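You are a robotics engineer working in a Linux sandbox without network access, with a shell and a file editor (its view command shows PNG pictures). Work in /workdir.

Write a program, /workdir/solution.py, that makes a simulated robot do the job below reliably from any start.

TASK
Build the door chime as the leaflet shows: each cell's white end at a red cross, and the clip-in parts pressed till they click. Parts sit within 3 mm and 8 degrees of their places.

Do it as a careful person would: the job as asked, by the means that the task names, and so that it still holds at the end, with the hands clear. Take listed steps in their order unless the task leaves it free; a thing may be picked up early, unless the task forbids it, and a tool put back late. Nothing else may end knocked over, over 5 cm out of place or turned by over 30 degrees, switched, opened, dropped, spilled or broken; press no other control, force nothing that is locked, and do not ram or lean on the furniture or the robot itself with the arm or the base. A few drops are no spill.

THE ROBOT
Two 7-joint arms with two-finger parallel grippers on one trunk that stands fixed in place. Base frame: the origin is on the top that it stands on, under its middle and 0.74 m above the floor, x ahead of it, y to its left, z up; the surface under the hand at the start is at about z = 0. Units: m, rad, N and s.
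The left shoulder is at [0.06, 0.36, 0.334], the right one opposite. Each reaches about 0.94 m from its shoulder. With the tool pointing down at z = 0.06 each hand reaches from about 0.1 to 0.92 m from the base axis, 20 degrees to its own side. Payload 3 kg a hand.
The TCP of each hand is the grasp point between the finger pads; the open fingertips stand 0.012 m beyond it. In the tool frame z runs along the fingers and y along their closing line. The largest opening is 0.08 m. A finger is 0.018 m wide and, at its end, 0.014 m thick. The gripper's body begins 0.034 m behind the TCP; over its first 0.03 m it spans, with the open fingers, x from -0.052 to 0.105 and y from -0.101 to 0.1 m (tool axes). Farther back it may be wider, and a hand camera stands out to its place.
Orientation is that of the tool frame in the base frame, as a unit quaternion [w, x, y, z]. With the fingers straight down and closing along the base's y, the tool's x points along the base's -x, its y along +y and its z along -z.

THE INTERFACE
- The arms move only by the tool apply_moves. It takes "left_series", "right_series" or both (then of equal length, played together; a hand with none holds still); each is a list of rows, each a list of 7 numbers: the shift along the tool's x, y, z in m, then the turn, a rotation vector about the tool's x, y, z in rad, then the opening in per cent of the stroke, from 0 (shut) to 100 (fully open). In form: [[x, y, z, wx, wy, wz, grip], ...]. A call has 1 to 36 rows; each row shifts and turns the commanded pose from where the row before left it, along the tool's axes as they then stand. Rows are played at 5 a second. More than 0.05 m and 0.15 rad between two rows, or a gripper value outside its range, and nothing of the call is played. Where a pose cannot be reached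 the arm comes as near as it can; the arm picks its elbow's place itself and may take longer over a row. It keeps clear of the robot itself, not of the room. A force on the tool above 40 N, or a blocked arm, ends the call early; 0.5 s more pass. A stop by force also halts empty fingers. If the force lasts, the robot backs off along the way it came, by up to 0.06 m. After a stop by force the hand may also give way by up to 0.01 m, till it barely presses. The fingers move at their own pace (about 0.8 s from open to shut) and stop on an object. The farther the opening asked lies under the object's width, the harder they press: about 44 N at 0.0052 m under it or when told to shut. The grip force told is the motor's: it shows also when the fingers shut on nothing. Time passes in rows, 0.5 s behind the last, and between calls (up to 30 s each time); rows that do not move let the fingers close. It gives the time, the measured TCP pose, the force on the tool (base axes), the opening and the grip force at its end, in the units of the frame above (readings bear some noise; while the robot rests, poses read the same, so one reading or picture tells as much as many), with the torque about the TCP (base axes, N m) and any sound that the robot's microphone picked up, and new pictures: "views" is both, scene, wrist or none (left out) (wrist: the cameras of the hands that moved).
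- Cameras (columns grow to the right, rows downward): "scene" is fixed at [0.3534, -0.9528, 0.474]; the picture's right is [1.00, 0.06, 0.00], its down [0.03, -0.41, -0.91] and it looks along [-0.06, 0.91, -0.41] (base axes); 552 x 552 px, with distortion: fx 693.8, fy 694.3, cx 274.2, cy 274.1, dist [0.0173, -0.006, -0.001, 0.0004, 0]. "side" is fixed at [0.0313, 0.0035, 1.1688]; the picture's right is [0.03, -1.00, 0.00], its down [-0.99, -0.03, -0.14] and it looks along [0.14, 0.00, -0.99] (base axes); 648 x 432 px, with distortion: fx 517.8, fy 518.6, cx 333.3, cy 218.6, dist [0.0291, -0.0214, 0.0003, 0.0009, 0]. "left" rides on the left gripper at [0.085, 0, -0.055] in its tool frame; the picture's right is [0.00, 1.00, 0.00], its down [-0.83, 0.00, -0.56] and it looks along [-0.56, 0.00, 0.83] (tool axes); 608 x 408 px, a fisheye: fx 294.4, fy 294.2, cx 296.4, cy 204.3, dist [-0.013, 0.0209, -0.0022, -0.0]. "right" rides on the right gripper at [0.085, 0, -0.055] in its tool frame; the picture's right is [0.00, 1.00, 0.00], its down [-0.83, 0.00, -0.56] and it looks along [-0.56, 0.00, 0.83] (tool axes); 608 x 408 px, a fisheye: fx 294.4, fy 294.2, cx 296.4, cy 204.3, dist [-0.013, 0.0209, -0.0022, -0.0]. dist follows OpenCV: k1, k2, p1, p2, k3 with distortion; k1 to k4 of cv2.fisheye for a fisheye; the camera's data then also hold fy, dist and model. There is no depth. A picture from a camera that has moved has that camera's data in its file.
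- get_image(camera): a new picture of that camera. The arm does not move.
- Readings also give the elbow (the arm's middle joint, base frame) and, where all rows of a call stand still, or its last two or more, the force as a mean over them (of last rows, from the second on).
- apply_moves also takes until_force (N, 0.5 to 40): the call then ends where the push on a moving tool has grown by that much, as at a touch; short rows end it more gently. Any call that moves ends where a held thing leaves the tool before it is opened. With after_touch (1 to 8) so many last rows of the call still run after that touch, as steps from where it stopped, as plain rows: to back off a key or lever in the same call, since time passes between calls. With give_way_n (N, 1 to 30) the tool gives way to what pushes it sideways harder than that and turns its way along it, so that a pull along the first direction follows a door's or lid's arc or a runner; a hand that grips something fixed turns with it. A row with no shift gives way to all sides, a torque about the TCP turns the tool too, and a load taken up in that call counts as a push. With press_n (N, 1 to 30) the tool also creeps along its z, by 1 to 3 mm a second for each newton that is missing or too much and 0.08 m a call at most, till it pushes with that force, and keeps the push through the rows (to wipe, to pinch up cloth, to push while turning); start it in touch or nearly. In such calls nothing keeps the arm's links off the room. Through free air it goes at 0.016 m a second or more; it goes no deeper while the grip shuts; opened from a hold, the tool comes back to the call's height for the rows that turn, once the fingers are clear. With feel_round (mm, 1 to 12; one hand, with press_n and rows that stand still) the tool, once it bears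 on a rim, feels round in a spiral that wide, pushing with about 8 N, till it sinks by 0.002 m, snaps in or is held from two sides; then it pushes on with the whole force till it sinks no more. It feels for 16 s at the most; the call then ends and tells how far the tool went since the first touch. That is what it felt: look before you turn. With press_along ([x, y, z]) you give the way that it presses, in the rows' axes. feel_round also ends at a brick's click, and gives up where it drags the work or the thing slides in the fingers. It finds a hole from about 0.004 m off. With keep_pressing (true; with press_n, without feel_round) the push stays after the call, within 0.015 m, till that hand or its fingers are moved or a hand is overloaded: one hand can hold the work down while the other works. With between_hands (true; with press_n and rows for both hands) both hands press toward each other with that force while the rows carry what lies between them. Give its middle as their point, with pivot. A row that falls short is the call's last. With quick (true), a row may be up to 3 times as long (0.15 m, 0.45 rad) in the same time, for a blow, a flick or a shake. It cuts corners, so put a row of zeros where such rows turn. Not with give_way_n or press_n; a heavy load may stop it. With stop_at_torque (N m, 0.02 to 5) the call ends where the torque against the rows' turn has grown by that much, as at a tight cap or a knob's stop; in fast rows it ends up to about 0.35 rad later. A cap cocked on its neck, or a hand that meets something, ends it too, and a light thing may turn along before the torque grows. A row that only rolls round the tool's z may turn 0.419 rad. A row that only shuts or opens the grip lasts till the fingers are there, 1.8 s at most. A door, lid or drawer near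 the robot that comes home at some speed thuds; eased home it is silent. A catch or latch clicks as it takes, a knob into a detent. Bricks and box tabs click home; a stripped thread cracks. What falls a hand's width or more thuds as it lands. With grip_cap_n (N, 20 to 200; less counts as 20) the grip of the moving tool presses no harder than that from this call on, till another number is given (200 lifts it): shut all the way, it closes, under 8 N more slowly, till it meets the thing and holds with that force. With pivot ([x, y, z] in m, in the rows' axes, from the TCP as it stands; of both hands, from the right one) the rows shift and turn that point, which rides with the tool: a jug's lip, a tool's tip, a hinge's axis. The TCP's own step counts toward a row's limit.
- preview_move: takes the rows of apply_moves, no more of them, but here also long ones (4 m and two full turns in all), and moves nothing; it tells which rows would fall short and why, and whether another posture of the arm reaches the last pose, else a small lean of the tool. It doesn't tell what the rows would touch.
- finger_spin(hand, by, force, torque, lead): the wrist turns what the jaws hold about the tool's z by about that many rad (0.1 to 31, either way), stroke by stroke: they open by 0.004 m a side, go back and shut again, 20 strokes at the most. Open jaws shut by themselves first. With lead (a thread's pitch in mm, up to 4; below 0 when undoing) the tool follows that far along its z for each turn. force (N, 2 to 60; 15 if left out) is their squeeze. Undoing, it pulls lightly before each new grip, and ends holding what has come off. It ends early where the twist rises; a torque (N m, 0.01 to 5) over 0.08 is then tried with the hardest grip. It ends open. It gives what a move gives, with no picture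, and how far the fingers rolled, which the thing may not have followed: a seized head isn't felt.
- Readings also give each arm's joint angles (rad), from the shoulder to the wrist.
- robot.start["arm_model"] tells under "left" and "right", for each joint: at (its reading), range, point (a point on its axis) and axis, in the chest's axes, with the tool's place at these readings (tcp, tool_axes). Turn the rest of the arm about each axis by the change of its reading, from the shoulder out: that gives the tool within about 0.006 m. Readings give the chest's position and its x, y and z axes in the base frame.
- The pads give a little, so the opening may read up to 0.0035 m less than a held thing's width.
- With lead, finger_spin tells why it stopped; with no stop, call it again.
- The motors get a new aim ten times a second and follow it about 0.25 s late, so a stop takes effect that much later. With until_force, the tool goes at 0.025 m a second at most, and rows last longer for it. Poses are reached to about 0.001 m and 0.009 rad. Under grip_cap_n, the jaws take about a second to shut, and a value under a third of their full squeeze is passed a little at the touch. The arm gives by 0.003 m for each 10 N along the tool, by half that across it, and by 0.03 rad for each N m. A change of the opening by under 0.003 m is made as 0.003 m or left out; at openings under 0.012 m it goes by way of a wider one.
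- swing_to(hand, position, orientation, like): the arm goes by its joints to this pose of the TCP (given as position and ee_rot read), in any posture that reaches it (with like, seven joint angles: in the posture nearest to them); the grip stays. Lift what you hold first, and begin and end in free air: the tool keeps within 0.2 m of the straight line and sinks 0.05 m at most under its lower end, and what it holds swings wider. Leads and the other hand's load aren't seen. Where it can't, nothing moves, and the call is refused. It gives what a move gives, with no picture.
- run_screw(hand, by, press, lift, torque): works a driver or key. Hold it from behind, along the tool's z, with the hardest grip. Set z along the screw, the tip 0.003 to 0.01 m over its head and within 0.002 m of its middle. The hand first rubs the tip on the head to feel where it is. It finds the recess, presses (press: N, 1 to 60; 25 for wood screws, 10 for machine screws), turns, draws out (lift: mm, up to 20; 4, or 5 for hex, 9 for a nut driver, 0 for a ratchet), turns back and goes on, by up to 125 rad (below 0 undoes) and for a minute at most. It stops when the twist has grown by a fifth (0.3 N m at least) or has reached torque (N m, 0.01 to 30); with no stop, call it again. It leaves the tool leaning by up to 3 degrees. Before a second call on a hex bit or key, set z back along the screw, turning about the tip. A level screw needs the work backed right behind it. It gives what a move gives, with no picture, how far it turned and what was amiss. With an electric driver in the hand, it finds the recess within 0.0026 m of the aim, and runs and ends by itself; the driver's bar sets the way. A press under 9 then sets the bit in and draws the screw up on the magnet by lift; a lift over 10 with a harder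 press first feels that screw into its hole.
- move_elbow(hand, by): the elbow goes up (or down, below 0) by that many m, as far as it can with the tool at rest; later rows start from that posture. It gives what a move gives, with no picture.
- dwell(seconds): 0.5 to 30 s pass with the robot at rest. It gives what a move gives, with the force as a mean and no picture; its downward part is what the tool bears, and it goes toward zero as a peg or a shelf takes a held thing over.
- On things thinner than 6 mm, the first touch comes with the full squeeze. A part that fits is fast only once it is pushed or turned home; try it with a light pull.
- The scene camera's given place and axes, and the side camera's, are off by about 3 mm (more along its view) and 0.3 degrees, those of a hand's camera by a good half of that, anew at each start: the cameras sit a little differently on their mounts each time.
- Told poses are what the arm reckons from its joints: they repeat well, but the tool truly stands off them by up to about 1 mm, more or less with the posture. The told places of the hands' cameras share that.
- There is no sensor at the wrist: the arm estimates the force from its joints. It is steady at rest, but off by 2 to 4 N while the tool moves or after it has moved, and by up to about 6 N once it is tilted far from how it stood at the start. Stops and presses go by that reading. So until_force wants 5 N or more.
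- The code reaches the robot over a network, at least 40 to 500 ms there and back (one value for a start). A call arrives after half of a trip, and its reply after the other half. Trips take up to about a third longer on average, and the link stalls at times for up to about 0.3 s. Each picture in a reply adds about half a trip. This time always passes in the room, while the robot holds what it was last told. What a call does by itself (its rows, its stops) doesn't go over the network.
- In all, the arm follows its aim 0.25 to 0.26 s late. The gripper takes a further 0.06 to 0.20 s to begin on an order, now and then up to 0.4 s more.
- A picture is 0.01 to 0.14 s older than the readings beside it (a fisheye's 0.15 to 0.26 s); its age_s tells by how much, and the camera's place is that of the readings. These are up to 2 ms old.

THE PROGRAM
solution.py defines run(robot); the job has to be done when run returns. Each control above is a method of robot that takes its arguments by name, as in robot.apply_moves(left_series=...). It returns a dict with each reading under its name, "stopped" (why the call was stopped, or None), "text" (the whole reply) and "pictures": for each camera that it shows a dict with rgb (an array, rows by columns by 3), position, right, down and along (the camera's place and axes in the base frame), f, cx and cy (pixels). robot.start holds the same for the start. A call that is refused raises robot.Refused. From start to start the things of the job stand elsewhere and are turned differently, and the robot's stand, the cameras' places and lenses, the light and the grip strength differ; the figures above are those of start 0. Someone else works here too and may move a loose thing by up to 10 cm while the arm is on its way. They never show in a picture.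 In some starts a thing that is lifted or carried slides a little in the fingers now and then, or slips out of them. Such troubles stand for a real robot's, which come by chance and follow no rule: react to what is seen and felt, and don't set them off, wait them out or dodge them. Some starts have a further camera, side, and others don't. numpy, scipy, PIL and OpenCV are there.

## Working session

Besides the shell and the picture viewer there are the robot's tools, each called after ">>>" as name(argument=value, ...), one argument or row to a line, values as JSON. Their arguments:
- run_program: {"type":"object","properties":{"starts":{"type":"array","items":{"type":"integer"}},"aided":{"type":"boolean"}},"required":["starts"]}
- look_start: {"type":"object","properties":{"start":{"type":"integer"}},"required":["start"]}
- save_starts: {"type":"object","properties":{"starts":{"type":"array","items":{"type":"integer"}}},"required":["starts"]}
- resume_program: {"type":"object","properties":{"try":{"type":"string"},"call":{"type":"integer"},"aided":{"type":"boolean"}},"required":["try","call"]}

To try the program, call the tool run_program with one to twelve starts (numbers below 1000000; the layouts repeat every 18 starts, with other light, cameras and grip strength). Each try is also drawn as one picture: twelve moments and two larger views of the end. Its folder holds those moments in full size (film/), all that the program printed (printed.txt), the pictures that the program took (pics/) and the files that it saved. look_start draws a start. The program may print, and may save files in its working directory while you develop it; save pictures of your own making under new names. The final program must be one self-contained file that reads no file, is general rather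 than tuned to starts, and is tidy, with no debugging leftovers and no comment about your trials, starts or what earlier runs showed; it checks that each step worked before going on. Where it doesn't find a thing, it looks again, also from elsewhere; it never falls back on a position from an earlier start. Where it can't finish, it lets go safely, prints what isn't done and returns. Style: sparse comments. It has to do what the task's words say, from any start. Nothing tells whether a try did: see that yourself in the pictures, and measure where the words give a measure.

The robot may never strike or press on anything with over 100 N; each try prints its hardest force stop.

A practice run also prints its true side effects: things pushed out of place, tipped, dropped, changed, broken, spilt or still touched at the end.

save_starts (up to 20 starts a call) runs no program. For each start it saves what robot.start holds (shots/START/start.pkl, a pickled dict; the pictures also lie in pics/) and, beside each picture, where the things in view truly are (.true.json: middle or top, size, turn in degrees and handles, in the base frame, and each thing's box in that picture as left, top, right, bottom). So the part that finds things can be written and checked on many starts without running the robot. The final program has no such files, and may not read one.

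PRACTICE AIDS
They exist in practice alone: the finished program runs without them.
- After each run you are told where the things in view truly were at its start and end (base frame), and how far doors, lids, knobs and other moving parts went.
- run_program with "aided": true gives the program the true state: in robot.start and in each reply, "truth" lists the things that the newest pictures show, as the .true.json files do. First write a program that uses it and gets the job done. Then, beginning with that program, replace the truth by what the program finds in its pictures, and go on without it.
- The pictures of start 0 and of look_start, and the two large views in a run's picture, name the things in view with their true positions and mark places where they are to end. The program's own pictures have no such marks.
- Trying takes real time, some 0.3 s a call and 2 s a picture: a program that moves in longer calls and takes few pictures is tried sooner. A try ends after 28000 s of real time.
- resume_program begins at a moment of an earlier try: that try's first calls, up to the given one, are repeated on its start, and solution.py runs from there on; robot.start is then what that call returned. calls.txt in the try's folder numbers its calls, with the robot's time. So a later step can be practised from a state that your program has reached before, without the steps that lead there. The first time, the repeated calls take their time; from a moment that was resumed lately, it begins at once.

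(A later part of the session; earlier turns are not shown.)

>>> run_program(
  starts=[90,91,92,93,94,95,96,97,98,99,100,101],
  aided=true,
)

```text
start 90: the program ran to its end; ended at 830 s after 275 calls; force stops 2, the hardest at 40 N; side effects: none; picture: runs/024_start90/film.png
truly, at the start (base frame, m): long tone bar middle [0.35, 0.305, 0.019], turned -90.0 degrees; short tone bar middle [0.4, 0.305, 0.019], turned -90.0 degrees; chime cell middle [0.372, -0.197, 0.017], turned 180.0 degrees; chime cell middle [0.372, -0.283, 0.017], turned 180.0 degrees; bar mount middle [0.381, 0.185, 0.008], turned 45.0 degrees; bar mount middle [0.293, 0.22, 0.008], turned -30.0 degrees; bar mount middle [0.207, 0.31, 0.008], turned -2.0 degrees; bar mount middle [0.232, 0.41, 0.008], turned 13.0 degrees; long resonator middle [0.43, 0.043, 0.01], turned -103.0 degrees; short resonator middle [0.113, 0.238, 0.01], turned -137.0 degrees; striker coil middle [0.44, -0.204, 0.012], turned 7.0 degrees; striker coil middle [0.249, -0.404, 0.012], turned 33.0 degrees; terminal block middle [0.148, -0.245, 0.007], turned -36.0 degrees; cell strap middle [0.235, -0.233, 0.006], turned 124.0 degrees; door chime leaflet middle [0.591, 0.02, 0.133], turned -92.0 degrees; chime back plate middle [0.245, 0.02, 0.022], turned -90.0 degrees
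truly, at the end (base frame, m): long tone bar middle [0.35, 0.304, 0.019], turned -90.0 degrees; short tone bar middle [0.406, 0.284, 0.028], turned -76.0 degrees; chime cell middle [0.372, -0.197, 0.017], turned 180.0 degrees; chime cell middle [0.372, -0.283, 0.017], turned 180.0 degrees; bar mount middle [0.386, 0.185, 0.008], turned 35.0 degrees; bar mount middle [0.293, 0.22, 0.008], turned -30.0 degrees; bar mount middle [0.207, 0.31, 0.008], turned -2.0 degrees; bar mount middle [0.232, 0.41, 0.008], turned 13.0 degrees; long resonator middle [0.439, 0.04, 0.01], turned -105.0 degrees; short resonator middle [0.113, 0.238, 0.01], turned -137.0 degrees; striker coil middle [0.44, -0.204, 0.012], turned 7.0 degrees; striker coil middle [0.249, -0.404, 0.012], turned 33.0 degrees; terminal block middle [0.148, -0.245, 0.007], turned -36.0 degrees; cell strap middle [0.235, -0.233, 0.006], turned 124.0 degrees; door chime leaflet middle [0.593, 0.019, 0.133], turned -93.0 degrees; chime back plate middle [0.245, 0.02, 0.022], turned -90.0 degrees
forced drop; trying again
the fingers met something on their way to the short tone bar; trying again
the left arm stopped: stopped in row 1 (left hand): the force on the tool passed its limit at 40 N (the readings are from after the stop); the commanded pose is now the measured one; trying again
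forced drop; trying again
forced drop; trying again
forced drop; trying again
forced drop; trying again
the short tone bar is not where it was; trying again

start 91: the program ran to its end; ended at 878 s after 331 calls; force stops 0; side effects: none; picture: runs/024_start91/film.png
truly, at the start (base frame, m): long tone bar middle [0.45, 0.505, 0.019], turned -90.0 degrees; short tone bar middle [0.5, 0.505, 0.019], turned -90.0 degrees; chime cell middle [0.472, 0.003, 0.017], turned 180.0 degrees; chime cell middle [0.472, -0.083, 0.017], turned 180.0 degrees; bar mount middle [0.617, 0.47, 0.008], turned 116.0 degrees; bar mount middle [0.418, 0.39, 0.008], turned 108.0 degrees; bar mount middle [0.526, 0.345, 0.008], turned 12.0 degrees; bar mount middle [0.268, 0.639, 0.008], turned -66.0 degrees; long resonator middle [0.272, 0.53, 0.01], turned -141.0 degrees; short resonator middle [0.388, 0.467, 0.01], turned -111.0 degrees; striker coil middle [0.407, -0.128, 0.012], turned -13.0 degrees; striker coil middle [0.351, 0.005, 0.012], turned -35.0 degrees; terminal block middle [0.21, -0.228, 0.007], turned -37.0 degrees; cell strap middle [0.555, -0.081, 0.006], turned -86.0 degrees; door chime leaflet middle [0.679, 0.173, 0.133], turned -89.0 degrees; chime back plate middle [0.345, 0.22, 0.022], turned -90.0 degrees
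truly, at the end (base frame, m): long tone bar middle [0.326, 0.309, 0.025], turned 104.0 degrees; short tone bar middle [0.432, 0.275, 0.013], turned -101.0 degrees; chime cell middle [0.472, 0.003, 0.017], turned 180.0 degrees; chime cell middle [0.472, -0.083, 0.017], turned 180.0 degrees; bar mount middle [0.617, 0.47, 0.008], turned 116.0 degrees; bar mount middle [0.419, 0.39, 0.008], turned 111.0 degrees; bar mount middle [0.526, 0.345, 0.008], turned 12.0 degrees; bar mount middle [0.268, 0.639, 0.008], turned -66.0 degrees; long resonator middle [0.272, 0.53, 0.01], turned -141.0 degrees; short resonator middle [0.383, 0.468, 0.01], turned -109.0 degrees; striker coil middle [0.407, -0.128, 0.012], turned -13.0 degrees; striker coil middle [0.351, 0.005, 0.012], turned -35.0 degrees; terminal block middle [0.21, -0.228, 0.007], turned -37.0 degrees; cell strap middle [0.555, -0.081, 0.006], turned -86.0 degrees; chime back plate middle [0.345, 0.22, 0.022], turned -90.0 degrees; door chime leaflet middle [0.679, 0.173, 0.133], turned -89.0 degrees
forced drop; trying again
forced drop; trying again
no short tone bar is to be seen; trying again
no short tone bar is to be seen; trying again
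no short tone bar is to be seen; trying again
forced drop; trying again
forced drop; trying again
the long tone bar did not come along; trying again

start 92: the program ran to its end; ended at 855 s after 286 calls; force stops 0; side effects: none; picture: runs/024_start92/film.png
truly, at the start (base frame, m): long tone bar middle [0.4, 0.155, 0.019], turned -90.0 degrees; short tone bar middle [0.45, 0.155, 0.019], turned -90.0 degrees; chime cell middle [0.422, -0.347, 0.017], turned 180.0 degrees; chime cell middle [0.422, -0.433, 0.017], turned 180.0 degrees; bar mount middle [0.119, -0.118, 0.008], turned 34.0 degrees; bar mount middle [0.451, -0.093, 0.008], turned 30.0 degrees; bar mount middle [0.338, 0.134, 0.008], turned 177.0 degrees; bar mount middle [0.295, 0.129, 0.008], turned -52.0 degrees; long resonator middle [0.177, 0.066, 0.01], turned -23.0 degrees; short resonator middle [0.146, 0.243, 0.01], turned -169.0 degrees; striker coil middle [0.471, -0.222, 0.012], turned 41.0 degrees; striker coil middle [0.319, -0.421, 0.012], turned -114.0 degrees; terminal block middle [0.333, -0.503, 0.007], turned -16.0 degrees; cell strap middle [0.467, -0.487, 0.006], turned -89.0 degrees; door chime leaflet middle [0.646, -0.132, 0.133], turned -87.0 degrees; chime back plate middle [0.295, -0.13, 0.022], turned -90.0 degrees
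truly, at the end (base frame, m): long tone bar middle [0.351, 0.093, 0.004], turned -93.0 degrees; short tone bar middle [0.407, 0.031, 0.003], turned 119.0 degrees; chime cell middle [0.422, -0.347, 0.017], turned 180.0 degrees; chime cell middle [0.422, -0.433, 0.017], turned 180.0 degrees; bar mount middle [0.119, -0.118, 0.008], turned 34.0 degrees; bar mount middle [0.451, -0.093, 0.008], turned 30.0 degrees; bar mount middle [0.321, 0.136, 0.008], turned 178.0 degrees; bar mount middle [0.295, 0.129, 0.008], turned -52.0 degrees; long resonator middle [0.177, 0.066, 0.01], turned -23.0 degrees; short resonator middle [0.146, 0.243, 0.01], turned -169.0 degrees; striker coil middle [0.471, -0.222, 0.012], turned 41.0 degrees; striker coil middle [0.319, -0.421, 0.012], turned -114.0 degrees; terminal block middle [0.333, -0.503, 0.007], turned -16.0 degrees; cell strap middle [0.467, -0.487, 0.006], turned -89.0 degrees; door chime leaflet middle [0.646, -0.132, 0.133], turned -87.0 degrees; chime back plate middle [0.295, -0.13, 0.022], turned -90.0 degrees
forced drop; trying again
forced drop; trying again
forced drop; trying again
forced drop; trying again
forced drop; trying again
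forced drop; trying again
forced drop; trying again
the fingers met something on their way to the short tone bar; trying again
the fingers met something on their way to the short tone bar; trying again
the fingers met something on their way to the short tone bar; trying again
the fingers met something on their way to the short tone bar; trying again
the right arm stopped: stopped in row 9 (right hand): the held thing left the tool; the commanded pose is now the measured one; trying again
the fingers met something on their way to the short tone bar; trying again
the fingers met something on their way to the short tone bar; trying again

start 93: the program ran to its end; ended at 799 s after 253 calls; force stops 0; side effects: chime long bar was dropped, not set down; chime short bar was dropped, not set down; picture: runs/024_start93/film.png
truly, at the start (base frame, m): long tone bar middle [0.45, 0.305, 0.019], turned -90.0 degrees; short tone bar middle [0.5, 0.305, 0.019], turned -90.0 degrees; chime cell middle [0.472, -0.197, 0.017], turned 180.0 degrees; chime cell middle [0.472, -0.283, 0.017], turned 180.0 degrees; bar mount middle [0.127, 0.261, 0.008], turned -29.0 degrees; bar mount middle [0.491, 0.091, 0.008], turned -169.0 degrees; bar mount middle [0.253, 0.226, 0.008], turned 150.0 degrees; bar mount middle [0.491, 0.181, 0.008], turned 109.0 degrees; long resonator middle [0.516, 0.013, 0.01], turned 173.0 degrees; short resonator middle [0.387, 0.312, 0.01], turned 122.0 degrees; striker coil middle [0.379, -0.423, 0.012], turned -95.0 degrees; striker coil middle [0.295, -0.282, 0.012], turned 150.0 degrees; terminal block middle [0.376, -0.36, 0.007], turned -102.0 degrees; cell strap middle [0.309, -0.184, 0.006], turned -89.0 degrees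; door chime leaflet middle [0.696, 0.052, 0.133], turned -90.0 degrees; chime back plate middle [0.345, 0.02, 0.022], turned -90.0 degrees
truly, at the end (base frame, m): long tone bar middle [0.39, 0.218, 0.005], turned 60.0 degrees; short tone bar middle [0.463, 0.055, 0.003], turned 97.0 degrees; chime cell middle [0.472, -0.197, 0.017], turned 180.0 degrees; chime cell middle [0.472, -0.283, 0.017], turned 180.0 degrees; bar mount middle [0.127, 0.261, 0.008], turned -29.0 degrees; bar mount middle [0.61, 0.459, 0.008], turned -180.0 degrees; bar mount middle [0.253, 0.226, 0.008], turned 150.0 degrees; bar mount middle [0.491, 0.181, 0.008], turned 109.0 degrees; long resonator middle [0.45, 0.54, 0.01], turned -180.0 degrees; short resonator middle [0.388, 0.313, 0.01], turned 123.0 degrees; striker coil middle [0.379, -0.423, 0.012], turned -95.0 degrees; striker coil middle [0.295, -0.282, 0.012], turned 150.0 degrees; terminal block middle [0.376, -0.36, 0.007], turned -102.0 degrees; cell strap middle [0.309, -0.184, 0.006], turned -89.0 degrees; chime back plate middle [0.346, 0.02, 0.022], turned -90.0 degrees; door chime leaflet middle [0.696, 0.052, 0.133], turned -90.0 degrees
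forced drop; trying again
forced drop; trying again
forced drop; trying again
forced drop; trying again
forced drop; trying again
the short tone bar is not where it was; trying again
no way to bring the short tone bar to its place; trying again
no way to bring the short tone bar to its place; trying again
no way to bring the short tone bar to its place; trying again
forced drop; trying again
forced drop; trying again
forced drop; trying again
forced drop; trying again

start 94: the program ran to its end; ended at 917 s after 305 calls; force stops 0; side effects: none; picture: runs/024_start94/film.png
truly, at the start (base frame, m): long tone bar middle [0.45, 0.305, 0.019], turned -90.0 degrees; short tone bar middle [0.5, 0.305, 0.019], turned -90.0 degrees; chime cell middle [0.472, -0.197, 0.017], turned 180.0 degrees; chime cell middle [0.472, -0.283, 0.017], turned 180.0 degrees; bar mount middle [0.221, 0.345, 0.008], turned -92.0 degrees; bar mount middle [0.57, 0.258, 0.008], turned -90.0 degrees; bar mount middle [0.51, 0.084, 0.008], turned 43.0 degrees; bar mount middle [0.278, 0.19, 0.008], turned -163.0 degrees; long resonator middle [0.358, 0.392, 0.01], turned 165.0 degrees; short resonator middle [0.601, 0.323, 0.01], turned 104.0 degrees; striker coil middle [0.333, -0.215, 0.012], turned -62.0 degrees; striker coil middle [0.215, -0.37, 0.012], turned 2.0 degrees; terminal block middle [0.355, -0.413, 0.007], turned 111.0 degrees; cell strap middle [0.529, -0.159, 0.006], turned -168.0 degrees; door chime leaflet middle [0.68, -0.039, 0.133], turned -88.0 degrees; chime back plate middle [0.345, 0.02, 0.022], turned -90.0 degrees
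truly, at the end (base frame, m): long tone bar middle [0.398, 0.227, 0.019], turned -83.0 degrees; short tone bar middle [0.418, 0.119, 0.011], turned 76.0 degrees; chime cell middle [0.472, -0.197, 0.017], turned 180.0 degrees; chime cell middle [0.472, -0.283, 0.017], turned 180.0 degrees; bar mount middle [0.221, 0.345, 0.008], turned -92.0 degrees; bar mount middle [0.57, 0.258, 0.008], turned -90.0 degrees; bar mount middle [0.51, 0.084, 0.008], turned 43.0 degrees; bar mount middle [0.278, 0.19, 0.008], turned -163.0 degrees; long resonator middle [0.358, 0.392, 0.01], turned 165.0 degrees; short resonator middle [0.601, 0.323, 0.01], turned 104.0 degrees; striker coil middle [0.333, -0.215, 0.012], turned -62.0 degrees; striker coil middle [0.215, -0.37, 0.012], turned 2.0 degrees; terminal block middle [0.355, -0.413, 0.007], turned 111.0 degrees; cell strap middle [0.529, -0.159, 0.006], turned -168.0 degrees; chime back plate middle [0.345, 0.02, 0.022], turned -90.0 degrees; door chime leaflet middle [0.68, -0.039, 0.133], turned -88.0 degrees
forced drop; trying again
the short tone bar is not where it was; trying again
the short tone bar is not where it was; trying again
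no short tone bar is to be seen; trying again
no short tone bar is to be seen; trying again
forced drop; trying again
the fingers met something on their way to the long tone bar; trying again
the fingers met something on their way to the long tone bar; trying again

start 95: the program ran to its end; ended at 880 s after 309 calls; force stops 0; side effects: none; picture: runs/024_start95/film.png
truly, at the start (base frame, m): long tone bar middle [0.45, 0.505, 0.019], turned -90.0 degrees; short tone bar middle [0.5, 0.505, 0.019], turned -90.0 degrees; chime cell middle [0.472, 0.003, 0.017], turned 180.0 degrees; chime cell middle [0.472, -0.083, 0.017], turned 180.0 degrees; bar mount middle [0.507, 0.209, 0.008], turned -58.0 degrees; bar mount middle [0.399, 0.571, 0.008], turned -9.0 degrees; bar mount middle [0.499, 0.296, 0.008], turned 168.0 degrees; bar mount middle [0.56, 0.542, 0.008], turned 41.0 degrees; long resonator middle [0.154, 0.536, 0.01], turned -91.0 degrees; short resonator middle [0.285, 0.444, 0.01], turned -143.0 degrees; striker coil middle [0.146, 0.124, 0.012], turned 138.0 degrees; striker coil middle [0.498, -0.219, 0.012], turned -170.0 degrees; terminal block middle [0.53, -0.099, 0.007], turned -112.0 degrees; cell strap middle [0.395, -0.173, 0.006], turned 49.0 degrees; door chime leaflet middle [0.684, 0.138, 0.133], turned -93.0 degrees; chime back plate middle [0.345, 0.22, 0.022], turned -90.0 degrees
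truly, at the end (base frame, m): long tone bar middle [0.441, -0.03, 0.008], turned 166.0 degrees; short tone bar middle [0.405, 0.28, 0.014], turned 66.0 degrees; chime cell middle [0.475, 0.004, 0.017], turned 180.0 degrees; chime cell middle [0.472, -0.083, 0.017], turned 180.0 degrees; bar mount middle [0.507, 0.209, 0.008], turned -58.0 degrees; bar mount middle [0.399, 0.571, 0.008], turned -9.0 degrees; bar mount middle [0.499, 0.296, 0.008], turned 168.0 degrees; bar mount middle [0.56, 0.542, 0.008], turned 41.0 degrees; long resonator middle [0.154, 0.536, 0.01], turned -91.0 degrees; short resonator middle [0.285, 0.444, 0.01], turned -143.0 degrees; striker coil middle [0.146, 0.124, 0.012], turned 138.0 degrees; striker coil middle [0.498, -0.219, 0.012], turned -170.0 degrees; terminal block middle [0.53, -0.099, 0.007], turned -112.0 degrees; cell strap middle [0.395, -0.173, 0.006], turned 49.0 degrees; door chime leaflet middle [0.684, 0.138, 0.133], turned -93.0 degrees; chime back plate middle [0.345, 0.22, 0.022], turned -90.0 degrees
forced drop; trying again
forced drop; trying again
forced drop; trying again
no short tone bar is to be seen; trying again
no short tone bar is to be seen; trying again
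no short tone bar is to be seen; trying again
forced drop; trying again
forced drop; trying again

start 96: the program ran to its end; ended at 830 s after 311 calls; force stops 0; side effects: none; picture: runs/024_start96/film.png
truly, at the start (base frame, m): long tone bar middle [0.4, 0.305, 0.019], turned -90.0 degrees; short tone bar middle [0.45, 0.305, 0.019], turned -90.0 degrees; chime cell middle [0.422, -0.197, 0.017], turned 180.0 degrees; chime cell middle [0.422, -0.283, 0.017], turned 180.0 degrees; bar mount middle [0.431, 0.165, 0.008], turned -176.0 degrees; bar mount middle [0.428, 0.079, 0.008], turned 131.0 degrees; bar mount middle [0.32, 0.238, 0.008], turned 15.0 degrees; bar mount middle [0.482, 0.118, 0.008], turned 71.0 degrees; long resonator middle [0.229, 0.361, 0.01], turned 113.0 degrees; short resonator middle [0.342, 0.304, 0.01], turned -105.0 degrees; striker coil middle [0.217, -0.202, 0.012], turned -121.0 degrees; striker coil middle [0.277, -0.361, 0.012], turned -3.0 degrees; terminal block middle [0.473, -0.084, 0.007], turned 57.0 degrees; cell strap middle [0.498, -0.211, 0.006], turned 176.0 degrees; door chime leaflet middle [0.624, 0.009, 0.133], turned -89.0 degrees; chime back plate middle [0.295, 0.02, 0.022], turned -90.0 degrees
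truly, at the end (base frame, m): long tone bar middle [0.35, 0.2, 0.016], turned -60.0 degrees; short tone bar middle [0.36, 0.082, 0.014], turned 70.0 degrees; chime cell middle [0.422, -0.197, 0.017], turned 180.0 degrees; chime cell middle [0.422, -0.283, 0.017], turned 180.0 degrees; bar mount middle [0.431, 0.165, 0.008], turned -176.0 degrees; bar mount middle [0.428, 0.079, 0.008], turned 131.0 degrees; bar mount middle [0.32, 0.239, 0.008], turned -14.0 degrees; bar mount middle [0.482, 0.118, 0.008], turned 71.0 degrees; long resonator middle [0.229, 0.361, 0.01], turned 113.0 degrees; short resonator middle [0.343, 0.305, 0.01], turned -105.0 degrees; striker coil middle [0.217, -0.202, 0.012], turned -121.0 degrees; striker coil middle [0.277, -0.361, 0.012], turned -3.0 degrees; terminal block middle [0.473, -0.084, 0.007], turned 57.0 degrees; cell strap middle [0.498, -0.211, 0.006], turned 176.0 degrees; chime back plate middle [0.295, 0.02, 0.022], turned -90.0 degrees; door chime leaflet middle [0.624, 0.009, 0.133], turned -89.0 degrees
forced drop; trying again
no short tone bar is to be seen; trying again
no short tone bar is to be seen; trying again
forced drop; trying again

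start 97: the program ran to its end; ended at 795 s after 251 calls; force stops 0; side effects: none; picture: runs/024_start97/film.png
truly, at the start (base frame, m): long tone bar middle [0.45, 0.205, 0.019], turned -90.0 degrees; short tone bar middle [0.5, 0.205, 0.019], turned -90.0 degrees; chime cell middle [0.472, -0.297, 0.017], turned 180.0 degrees; chime cell middle [0.472, -0.383, 0.017], turned 180.0 degrees; bar mount middle [0.364, 0.266, 0.008], turned -38.0 degrees; bar mount middle [0.304, 0.239, 0.008], turned 92.0 degrees; bar mount middle [0.318, 0.297, 0.008], turned -99.0 degrees; bar mount middle [0.399, 0.31, 0.008], turned -33.0 degrees; long resonator middle [0.172, 0.204, 0.01], turned -34.0 degrees; short resonator middle [0.36, 0.136, 0.01], turned -154.0 degrees; striker coil middle [0.525, -0.208, 0.012], turned -21.0 degrees; striker coil middle [0.425, -0.536, 0.012], turned -91.0 degrees; terminal block middle [0.209, -0.158, 0.007], turned 33.0 degrees; cell strap middle [0.365, -0.32, 0.006], turned 111.0 degrees; door chime leaflet middle [0.679, -0.119, 0.133], turned -90.0 degrees; chime back plate middle [0.345, -0.08, 0.022], turned -90.0 degrees
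truly, at the end (base frame, m): long tone bar middle [0.336, 0.017, 0.013], turned -110.0 degrees; short tone bar middle [0.396, -0.053, 0.014], turned 54.0 degrees; chime cell middle [0.472, -0.297, 0.017], turned 180.0 degrees; chime cell middle [0.472, -0.383, 0.017], turned 180.0 degrees; bar mount middle [0.364, 0.266, 0.008], turned -38.0 degrees; bar mount middle [0.304, 0.239, 0.008], turned 92.0 degrees; bar mount middle [0.318, 0.297, 0.008], turned -99.0 degrees; bar mount middle [0.399, 0.31, 0.008], turned -33.0 degrees; long resonator middle [0.172, 0.204, 0.01], turned -34.0 degrees; short resonator middle [0.36, 0.136, 0.01], turned -154.0 degrees; striker coil middle [0.525, -0.208, 0.012], turned -21.0 degrees; striker coil middle [0.425, -0.536, 0.012], turned -91.0 degrees; terminal block middle [0.209, -0.158, 0.007], turned 33.0 degrees; cell strap middle [0.365, -0.32, 0.006], turned 111.0 degrees; chime back plate middle [0.345, -0.08, 0.022], turned -90.0 degrees; door chime leaflet middle [0.679, -0.119, 0.133], turned -90.0 degrees
forced drop; trying again
forced drop; trying again
forced drop; trying again
forced drop; trying again
forced drop; trying again

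start 98: the program ran to its end; ended at 812 s after 300 calls; force stops 0; side effects: none; picture: runs/024_start98/film.png
truly, at the start (base frame, m): long tone bar middle [0.4, 0.155, 0.019], turned -90.0 degrees; short tone bar middle [0.45, 0.155, 0.019], turned -90.0 degrees; chime cell middle [0.422, -0.347, 0.017], turned 180.0 degrees; chime cell middle [0.422, -0.433, 0.017], turned 180.0 degrees; bar mount middle [0.436, -0.101, 0.008], turned 14.0 degrees; bar mount middle [0.484, -0.018, 0.008], turned -65.0 degrees; bar mount middle [0.559, 0.165, 0.008], turned -21.0 degrees; bar mount middle [0.249, 0.185, 0.008], turned -163.0 degrees; long resonator middle [0.216, 0.087, 0.01], turned -64.0 degrees; short resonator middle [0.302, 0.093, 0.01], turned -103.0 degrees; striker coil middle [0.48, -0.418, 0.012], turned 7.0 degrees; striker coil middle [0.132, -0.469, 0.012], turned -81.0 degrees; terminal block middle [0.307, -0.352, 0.007], turned 150.0 degrees; cell strap middle [0.231, -0.457, 0.006], turned -80.0 degrees; door chime leaflet middle [0.631, -0.141, 0.133], turned -95.0 degrees; chime back plate middle [0.295, -0.13, 0.022], turned -90.0 degrees
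truly, at the end (base frame, m): 
forced drop; trying again
forced drop; trying again
the fingers met something on their way to the short tone bar; trying again
the fingers met something on their way to the short tone bar; trying again
the fingers met something on their way to the short tone bar; trying again
the fingers met something on their way to the short tone bar; trying again
the fingers met something on their way to the short tone bar; trying again
the fingers met something on their way to the short tone bar; trying again
the fingers met something on their way to the short tone bar; trying again
forced drop; trying again
forced drop; trying again
forced drop; trying again
the long tone bar did not come along; trying again

start 99: the program ran to its end; ended at 840 s after 280 calls; force stops 0; side effects: none; picture: runs/024_start99/film.png
truly, at the start (base frame, m): long tone bar middle [0.45, 0.255, 0.019], turned -90.0 degrees; short tone bar middle [0.5, 0.255, 0.019], turned -90.0 degrees; chime cell middle [0.472, -0.247, 0.017], turned 180.0 degrees; chime cell middle [0.472, -0.333, 0.017], turned 180.0 degrees; bar mount middle [0.58, 0.291, 0.008], turned 117.0 degrees; bar mount middle [0.405, 0.172, 0.008], turned 109.0 degrees; bar mount middle [0.504, 0.079, 0.008], turned -30.0 degrees; bar mount middle [0.21, 0.051, 0.008], turned -26.0 degrees; long resonator middle [0.219, 0.296, 0.01], turned -88.0 degrees; short resonator middle [0.328, 0.271, 0.01], turned 175.0 degrees; striker coil middle [0.318, -0.365, 0.012], turned -87.0 degrees; striker coil middle [0.31, -0.498, 0.012], turned 103.0 degrees; terminal block middle [0.499, -0.097, 0.007], turned -61.0 degrees; cell strap middle [0.399, -0.23, 0.006], turned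 -122.0 degrees; door chime leaflet middle [0.669, -0.059, 0.133], turned -81.0 degrees; chime back plate middle [0.345, -0.03, 0.022], turned -90.0 degrees
truly, at the end (base frame, m): long tone bar middle [0.456, 0.166, 0.015], turned -94.0 degrees; short tone bar middle [0.474, 0.071, 0.003], turned -55.0 degrees; chime cell middle [0.472, -0.247, 0.017], turned 180.0 degrees; chime cell middle [0.472, -0.333, 0.017], turned 180.0 degrees; bar mount middle [0.58, 0.291, 0.008], turned 117.0 degrees; bar mount middle [0.405, 0.172, 0.008], turned 109.0 degrees; bar mount middle [0.489, 0.44, 0.008], turned -30.0 degrees; bar mount middle [0.21, 0.051, 0.008], turned -26.0 degrees; long resonator middle [0.219, 0.296, 0.01], turned -88.0 degrees; short resonator middle [0.328, 0.271, 0.01], turned 175.0 degrees; striker coil middle [0.318, -0.365, 0.012], turned -87.0 degrees; striker coil middle [0.31, -0.498, 0.012], turned 103.0 degrees; terminal block middle [0.499, -0.097, 0.007], turned -61.0 degrees; cell strap middle [0.399, -0.23, 0.006], turned -122.0 degrees; door chime leaflet middle [0.669, -0.059, 0.133], turned -81.0 degrees; chime back plate middle [0.345, -0.03, 0.022], turned -90.0 degrees
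the short tone bar did not come along; trying again
forced drop; trying again
forced drop; trying again
forced drop; trying again
forced drop; trying again
forced drop; trying again
forced drop; trying again
forced drop; trying again
forced drop; trying again
no way to bring the short tone bar to its place; trying again
no way to bring the short tone bar to its place; trying again
no way to bring the short tone bar to its place; trying again
no way to bring the short tone bar to its place; trying again
no way to bring the short tone bar to its place; trying again
no way to bring the short tone bar to its place; trying again
no way to bring the short tone bar to its place; trying again
no way to bring the short tone bar to its place; trying again
no way to bring the short tone bar to its place; trying again

start 100: the program ran to its end; ended at 854 s after 292 calls; force stops 0; side effects: none; picture: runs/024_start100/film.png
truly, at the start (base frame, m): long tone bar middle [0.35, 0.255, 0.019], turned -90.0 degrees; short tone bar middle [0.4, 0.255, 0.019], turned -90.0 degrees; chime cell middle [0.372, -0.247, 0.017], turned 180.0 degrees; chime cell middle [0.372, -0.333, 0.017], turned 180.0 degrees; bar mount middle [0.266, 0.147, 0.008], turned 18.0 degrees; bar mount middle [0.38, 0.388, 0.008], turned 6.0 degrees; bar mount middle [0.093, 0.065, 0.008], turned 126.0 degrees; bar mount middle [0.128, 0.194, 0.008], turned -15.0 degrees; long resonator middle [0.525, 0.304, 0.01], turned -121.0 degrees; short resonator middle [0.22, 0.286, 0.01], turned -61.0 degrees; striker coil middle [0.237, -0.412, 0.012], turned -175.0 degrees; striker coil middle [0.446, -0.4, 0.012], turned -4.0 degrees; terminal block middle [0.335, -0.408,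 0.007], turned 4.0 degrees; cell strap middle [0.421, -0.158, 0.006], turned -94.0 degrees; door chime leaflet middle [0.583, -0.107, 0.133], turned -85.0 degrees; tape measure middle [0.62, -0.61, 0.033], turned -75.0 degrees
truly, at the end (base frame, m): long tone bar middle [0.417, -0.023, 0.003], turned -44.0 degrees; short tone bar middle [0.376, -0.546, 0.002], turned -61.0 degrees; chime cell middle [0.372, -0.247, 0.017], turned 180.0 degrees; chime cell middle [0.372, -0.333, 0.017], turned 180.0 degrees; bar mount middle [0.266, 0.147, 0.008], turned 18.0 degrees; bar mount middle [0.38, 0.388, 0.008], turned 6.0 degrees; bar mount middle [0.093, 0.065, 0.008], turned 126.0 degrees; bar mount middle [0.128, 0.194, 0.008], turned -15.0 degrees; long resonator middle [0.525, 0.304, 0.01], turned -121.0 degrees; short resonator middle [0.22, 0.286, 0.01], turned -61.0 degrees; striker coil middle [0.237, -0.412, 0.012], turned -175.0 degrees; striker coil middle [0.446, -0.4, 0.012], turned -4.0 degrees; terminal block middle [0.335, -0.408, 0.007], turned 4.0 degrees; cell strap middle [0.421, -0.158, 0.006], turned -94.0 degrees; chime back plate middle [0.243, -0.03, 0.022], turned -89.0 degrees; door chime leaflet middle [0.598, -0.109, 0.133], turned -88.0 degrees
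forced drop; trying again
forced drop; trying again
forced drop; trying again
forced drop; trying again
forced drop; trying again
the fingers met something on their way to the short tone bar; trying again
forced drop; trying again
forced drop; trying again
forced drop; trying again
forced drop; trying again
the fingers met something on their way to the long tone bar; trying again
no way for the right arm; trying again

start 101: the program ran to its end; ended at 791 s after 278 calls; force stops 0; side effects: none; picture: runs/024_start101/film.png
truly, at the start (base frame, m): long tone bar middle [0.45, 0.155, 0.019], turned -90.0 degrees; short tone bar middle [0.5, 0.155, 0.019], turned -90.0 degrees; chime cell middle [0.472, -0.347, 0.017], turned 180.0 degrees; chime cell middle [0.472, -0.433, 0.017], turned 180.0 degrees; bar mount middle [0.301, 0.191, 0.008], turned -90.0 degrees; bar mount middle [0.253, 0.061, 0.008], turned -20.0 degrees; bar mount middle [0.318, 0.274, 0.008], turned -122.0 degrees; bar mount middle [0.415, 0.356, 0.008], turned 132.0 degrees; long resonator middle [0.382, 0.198, 0.01], turned 102.0 degrees; short resonator middle [0.583, 0.198, 0.01], turned -123.0 degrees; striker coil middle [0.511, -0.188, 0.012], turned 5.0 degrees; striker coil middle [0.218, -0.423, 0.012], turned -74.0 degrees; terminal block middle [0.531, -0.29, 0.007], turned -148.0 degrees; cell strap middle [0.217, -0.528, 0.006], turned -47.0 degrees; door chime leaflet middle [0.684, -0.089, 0.133], turned -91.0 degrees; chime back plate middle [0.345, -0.13, 0.022], turned -90.0 degrees
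truly, at the end (base frame, m): long tone bar middle [0.263, -0.044, 0.009], turned 61.0 degrees; short tone bar middle [0.444, -0.056, 0.007], turned -81.0 degrees; chime cell middle [0.472, -0.347, 0.017], turned 180.0 degrees; chime cell middle [0.472, -0.433, 0.017], turned 180.0 degrees; bar mount middle [0.301, 0.191, 0.008], turned -90.0 degrees; bar mount middle [0.253, 0.061, 0.008], turned -20.0 degrees; bar mount middle [0.318, 0.274, 0.008], turned -122.0 degrees; bar mount middle [0.415, 0.356, 0.008], turned 132.0 degrees; long resonator middle [0.382, 0.198, 0.01], turned 102.0 degrees; short resonator middle [0.583, 0.198, 0.01], turned -123.0 degrees; striker coil middle [0.511, -0.188, 0.012], turned 5.0 degrees; striker coil middle [0.218, -0.423, 0.012], turned -74.0 degrees; terminal block middle [0.531, -0.29, 0.007], turned -148.0 degrees; cell strap middle [0.217, -0.528, 0.006], turned -47.0 degrees; chime back plate middle [0.345, -0.13, 0.022], turned -90.0 degrees; door chime leaflet middle [0.684, -0.089, 0.133], turned -91.0 degrees
forced drop; trying again
the left arm stopped: stopped (left hand): the held thing left the tool; the commanded pose is now the measured one; trying again
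forced drop; trying again
no short tone bar is to be seen; trying again
no short tone bar is to be seen; trying again
no short tone bar is to be seen; trying again
forced drop; trying again
forced drop; trying again
```

```bash
cd /workdir; cat lg.sh; cat > lb.sh <<'EOF'
#!/bin/bash
# lb.sh RUN from to
grep -v "\. swing\|refused\|! travel\|! swing\|truth" runs/$1/log.txt | awk -v a=${2:-0} -v b=${3:-9999} '$1>=a && $1<=b' | sed -e 's/; the commanded[^[]*//' -e 's/stop: stopped in row \([0-9]*\) ([a-z]* hand):/stop r\1/' -e 's/ real [0-9]* cpu [0-9]*//' -e 's/the force on the tool //' | awk '/\[v[0-9]+\]/{v=$2 substr($3,1,1); next}{print $0, v; v=""}' | cut -c1-${W:-150}
EOF
chmod +x lb.sh; ./lb.sh 024_start90 100 420; grep truth runs/024_start90/log.txt | sed -n '20,21p'
```

```text
#!/bin/bash
sed -e 's/stop: stopped in row \([0-9]*\) ([a-z]* hand): the force on the tool changed[^|]*|/touch r\1/' -e 's/ heard: None |//' -e 's/ real [0-9]* cpu [0-9]*//' "$1" | awk '/\[v[0-9]+\]/{v=$2" "substr($3,1,1); next} {print $0 (v?"   "v:""); v=""}' | cut -c1-${W:-175}
 102.0 locate [-0.2 -0.2 0.0 mm | 0.0 0.0 0.0 deg] 0.993 [v014]l
 102.0 move short tone bar left (399.8 305.8 19.0 mm) (0 0 1) -> (294.3 20.4 18.0 mm) (0 0 1) True False 
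 111.9 locate [-1.0 -0.2 0.0 mm | 0.0 0.0 0.0 deg] 0.988 [v015]l
 116.3 at part [0.3 -0.0 -0.5 mm | -0.2 0.1 -0.1 deg] 
 117.7 width -0.0005 
 119.5 CYCLE DONE 
 124.5 FORCED DROP short tone bar 0.0281 (372.3 268.3 112.5 mm) [v016]l
 127.7 PRINT forced drop; trying again 
 130.8 spot 0.775 (442.1 261.5 20.0 mm) 126 [v017]l
 134.4 bar 0.838 (453.3 263.7 20.0 mm) 124 [v018]l
 140.1 bar 0.838 (453.3 263.7 20.0 mm) 124 [v019]l
 140.1    measured 0.916 <(443.4 264.6 6.2 mm) 0.103 0.171> 
 140.1 bar pose (443.3 264.6 1.5 mm) 126 0 0 
 140.1 move short tone bar left (443.3 264.6 1.5 mm) (0 1 0) -> (294.3 20.4 18.0 mm) (0 0 1) False True 
 145.5 locate [1.3 -0.7 -0.0 mm | -0.0 -0.0 0.2 deg] 0.888 [v020]l
 149.1    stop r11 changed by as much as was asked[1.2, 0.5, -0.3] z 17.5 w 39.6 
 152.6 at part [0.4 -0.6 5.8 mm | 0.1 0.6 -0.2 deg] 
 152.6 PRINT the fingers met something on their way to the short tone bar; trying again 
 161.5 bar 0.78 (439.2 253.1 20.0 mm) 124 [v022]l
 167.5 bar 0.84 (454.6 262.5 20.0 mm) 126 [v023]l
 167.5    measured 0.928 <(443.5 264.4 6.3 mm) 0.198 0.18> 
 167.5 bar pose (443.1 264.8 1.5 mm) 126 0 0 
 167.5 move short tone bar left (443.1 264.8 1.5 mm) (0 1 0) -> (458.7 493.5 4.0 mm) (0 1 0) False False 
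 179.0 locate [3.1 -4.0 -0.0 mm | -0.0 0.0 0.1 deg] 0.957 [v024]l
 185.1 at part [-0.2 0.5 1.0 mm | -0.2 -0.1 0.2 deg] 
 186.3    stop r1 passed its limit at 40 N (the readings are from after the stop)[1.8, 0.0, -0.5] z 12.3 w 24.8 
 186.3 PRINT the left arm stopped: stopped in row 1 (left hand): passed its limit at 40 N (the readings are from after the stop) 
 195.2 bar 0.741 (440.5 253.2 20.0 mm) 124 [v026]l
 201.1 bar 0.822 (455.7 262.8 20.0 mm) 122 [v027]l
 201.1    measured 0.913 <(444.0 265.5 3.8 mm) 0.295 0.000997> 
 201.1 bar pose (444.2 265.7 1.5 mm) 125 0 0 
 201.1 move short tone bar right (444.2 265.7 1.5 mm) (0 1 0) -> (478.7 -426.5 4.0 mm) (0 1 0) False False 
 223.8 locate [-0.3 -1.1 -0.0 mm | -0.0 0.0 0.1 deg] 0.941 [v028]r
 229.7 at part [-0.3 0.4 1.3 mm | 0.1 -0.1 -0.0 deg] 
 231.2 width -0.0012 
 250.0 put [-0.3 0.2 0.4 mm | -0.5 -0.2 -0.1 deg] [v029]r
 254.3 bar 0.795 (483.5 -427.0 20.0 mm) 120 [v030]r
 259.9 bar 0.881 (502.8 -424.5 20.0 mm) 120 [v031]r
 259.9    measured 0.916 <(489.9 -419.5 3.8 mm) -0.228 0.021> 
 259.9 bar pose (489.8 -418.7 1.5 mm) 120 0 0 
 259.9 move short tone bar right (489.8 -418.7 1.5 mm) (0 1 0) -> (294.3 20.4 18.0 mm) (0 0 1) False True 
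 269.7 locate [-0.2 -1.0 -0.0 mm | 0.0 0.0 0.1 deg] 0.95 [v032]r
 276.0 at part [-0.2 -0.5 1.1 mm | -0.1 -0.1 0.2 deg] 
 277.5 width -0.0012 
 294.1 taker [-1.1 0.1 0.3 mm | 0.1 0.3 -0.2 deg] [v034]l
 295.6 taker 0.0025 0.0248 
 297.9 CYCLE DONE 
 314.5 FORCED DROP short tone bar 0.636 (355.2 156.7 117.6 mm) [v035]l
 316.2    stop: None | heard: thud | F [1.6, -0.3, -0.3] z 117.6 w 15.5 
 317.7 PRINT forced drop; trying again 
 320.5 spot 0.812 (386.0 130.5 20.0 mm) 118 [v036]l
 324.7 bar 0.79 (378.6 131.7 20.0 mm) 118 [v037]l
 330.8 bar 0.79 (378.6 131.7 20.0 mm) 118 [v038]l
 330.8    measured 0.861 <(380.5 128.0 16.5 mm) -0.0183 0.738> 
 330.8 bar pose (380.5 128.0 16.5 mm) 118 -0.0183 0.738 
 330.8 move short tone bar left (380.5 128.0 16.5 mm) (0 1 0) -> (458.7 493.5 16.1 mm) (0 1 0) False False 
 338.5 locate [-3.2 -1.8 -0.0 mm | 0.0 0.0 -1.1 deg] 0.324 [v039]l
 342.1 at part [1.1 0.3 0.2 mm | 0.1 0.1 -0.2 deg] 
 343.7 width -0.0231 
 352.4 put [0.4 -0.3 1.1 mm | -0.0 0.0 -0.4 deg] [v040]l
 357.5 bar 0.986 (466.0 495.4 20.0 mm) 120 [v041]l
 363.6 bar 0.986 (466.0 495.4 20.0 mm) 120 [v042]l
 363.6    measured 0.922 <(470.3 499.1 14.1 mm) 0.173 1> 
 363.6 bar pose (470.3 499.1 14.1 mm) 120 0.173 1 
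 363.6 move short tone bar left (470.3 499.1 14.1 mm) (0 0 1) -> (294.3 20.4 18.0 mm) (0 0 1) True False 
 369.4 locate [-0.7 0.2 0.0 mm | -0.0 -0.0 -0.0 deg] 0.978 [v043]l
 373.9 at part [-0.3 0.8 -0.0 mm | 0.0 0.2 -0.0 deg] 
 375.2 width -0.0005 
 376.7 CYCLE DONE 
 383.0 FORCED DROP short tone bar 0.23 (387.1 239.2 145.5 mm) [v044]l
 384.7    stop: None | heard: thud | F [0.3, 0.1, -0.7] z 145.5 w 15.5 
 386.0 PRINT forced drop; trying again 
 388.9 spot 0.98 (399.3 218.4 20.0 mm) 52 [v045]l
 393.0 bar 0.921 (398.1 219.3 20.0 mm) 52 [v046]l
 398.9 bar 0.978 (399.3 218.4 20.0 mm) 52 [v047]l
 398.9    measured 0.941 <(398.8 219.2 19.5 mm) -0.47 2.48e-05> 
 398.9 bar pose (399.0 219.2 17.7 mm) 52.1 -0.576 6.51e-06 
 398.9 move short tone bar right (399.0 219.2 17.7 mm) (0 1 0) -> (294.3 20.4 18.0 mm) (0 0 1) False True 
  28.6       truth {'name': 'short tone bar', 'centre': [0.4, 0.305, 0.019], 'size': [0.17, 0.003, 0.026], 'yaw': -90.0, 'tilt': 0, 'foot_top_z': [0.006, 0.032]}
  30.4       truth {'name': 'long tone bar', 'centre': [0.35, 0.305, 0.019], 'size': [0.2, 0.003, 0.026], 'yaw': -90.0, 'tilt': 0, 'foot_top_z': [0.006, 0.032]}
```

```bash
cd /workdir && cat show2.py; python show2.py 024s90:19,20,24,28; grep "truth.*short" runs/024_start90/log.txt | awk '$1>125 && $1<230' | cut -c1-170 | uniq -f1
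```

```text
from dev import *
import sys
ims=[]
for a in sys.argv[1:]:
    run,fs=a.split(':')
    for f in fs.split(','):
        v=loadv(f'runs/{run.replace("s","_start")}/v{int(f):03d}.pkl'); im=draw(v,[],1,gamma=0.9); cv2.putText(im,run+' '+f,(5,25),0,.8,(0,255,255),2); ims.append(im)
save('v/a.png',grid(ims,3))
 128.9       truth {'name': 'short tone bar', 'centre': [0.443, 0.265, 0.004], 'size': [0.17, 0.003, 0.026], 'yaw': 126.0, 'tilt': 79, 'foot_top_z': [0.0, 0.008]}
 189.1       truth {'name': 'short tone bar', 'centre': [0.444, 0.265, 0.002], 'size': [0.17, 0.003, 0.026], 'yaw': 125.0, 'tilt': 90, 'foot_top_z': [0.0, 0.003]}
```

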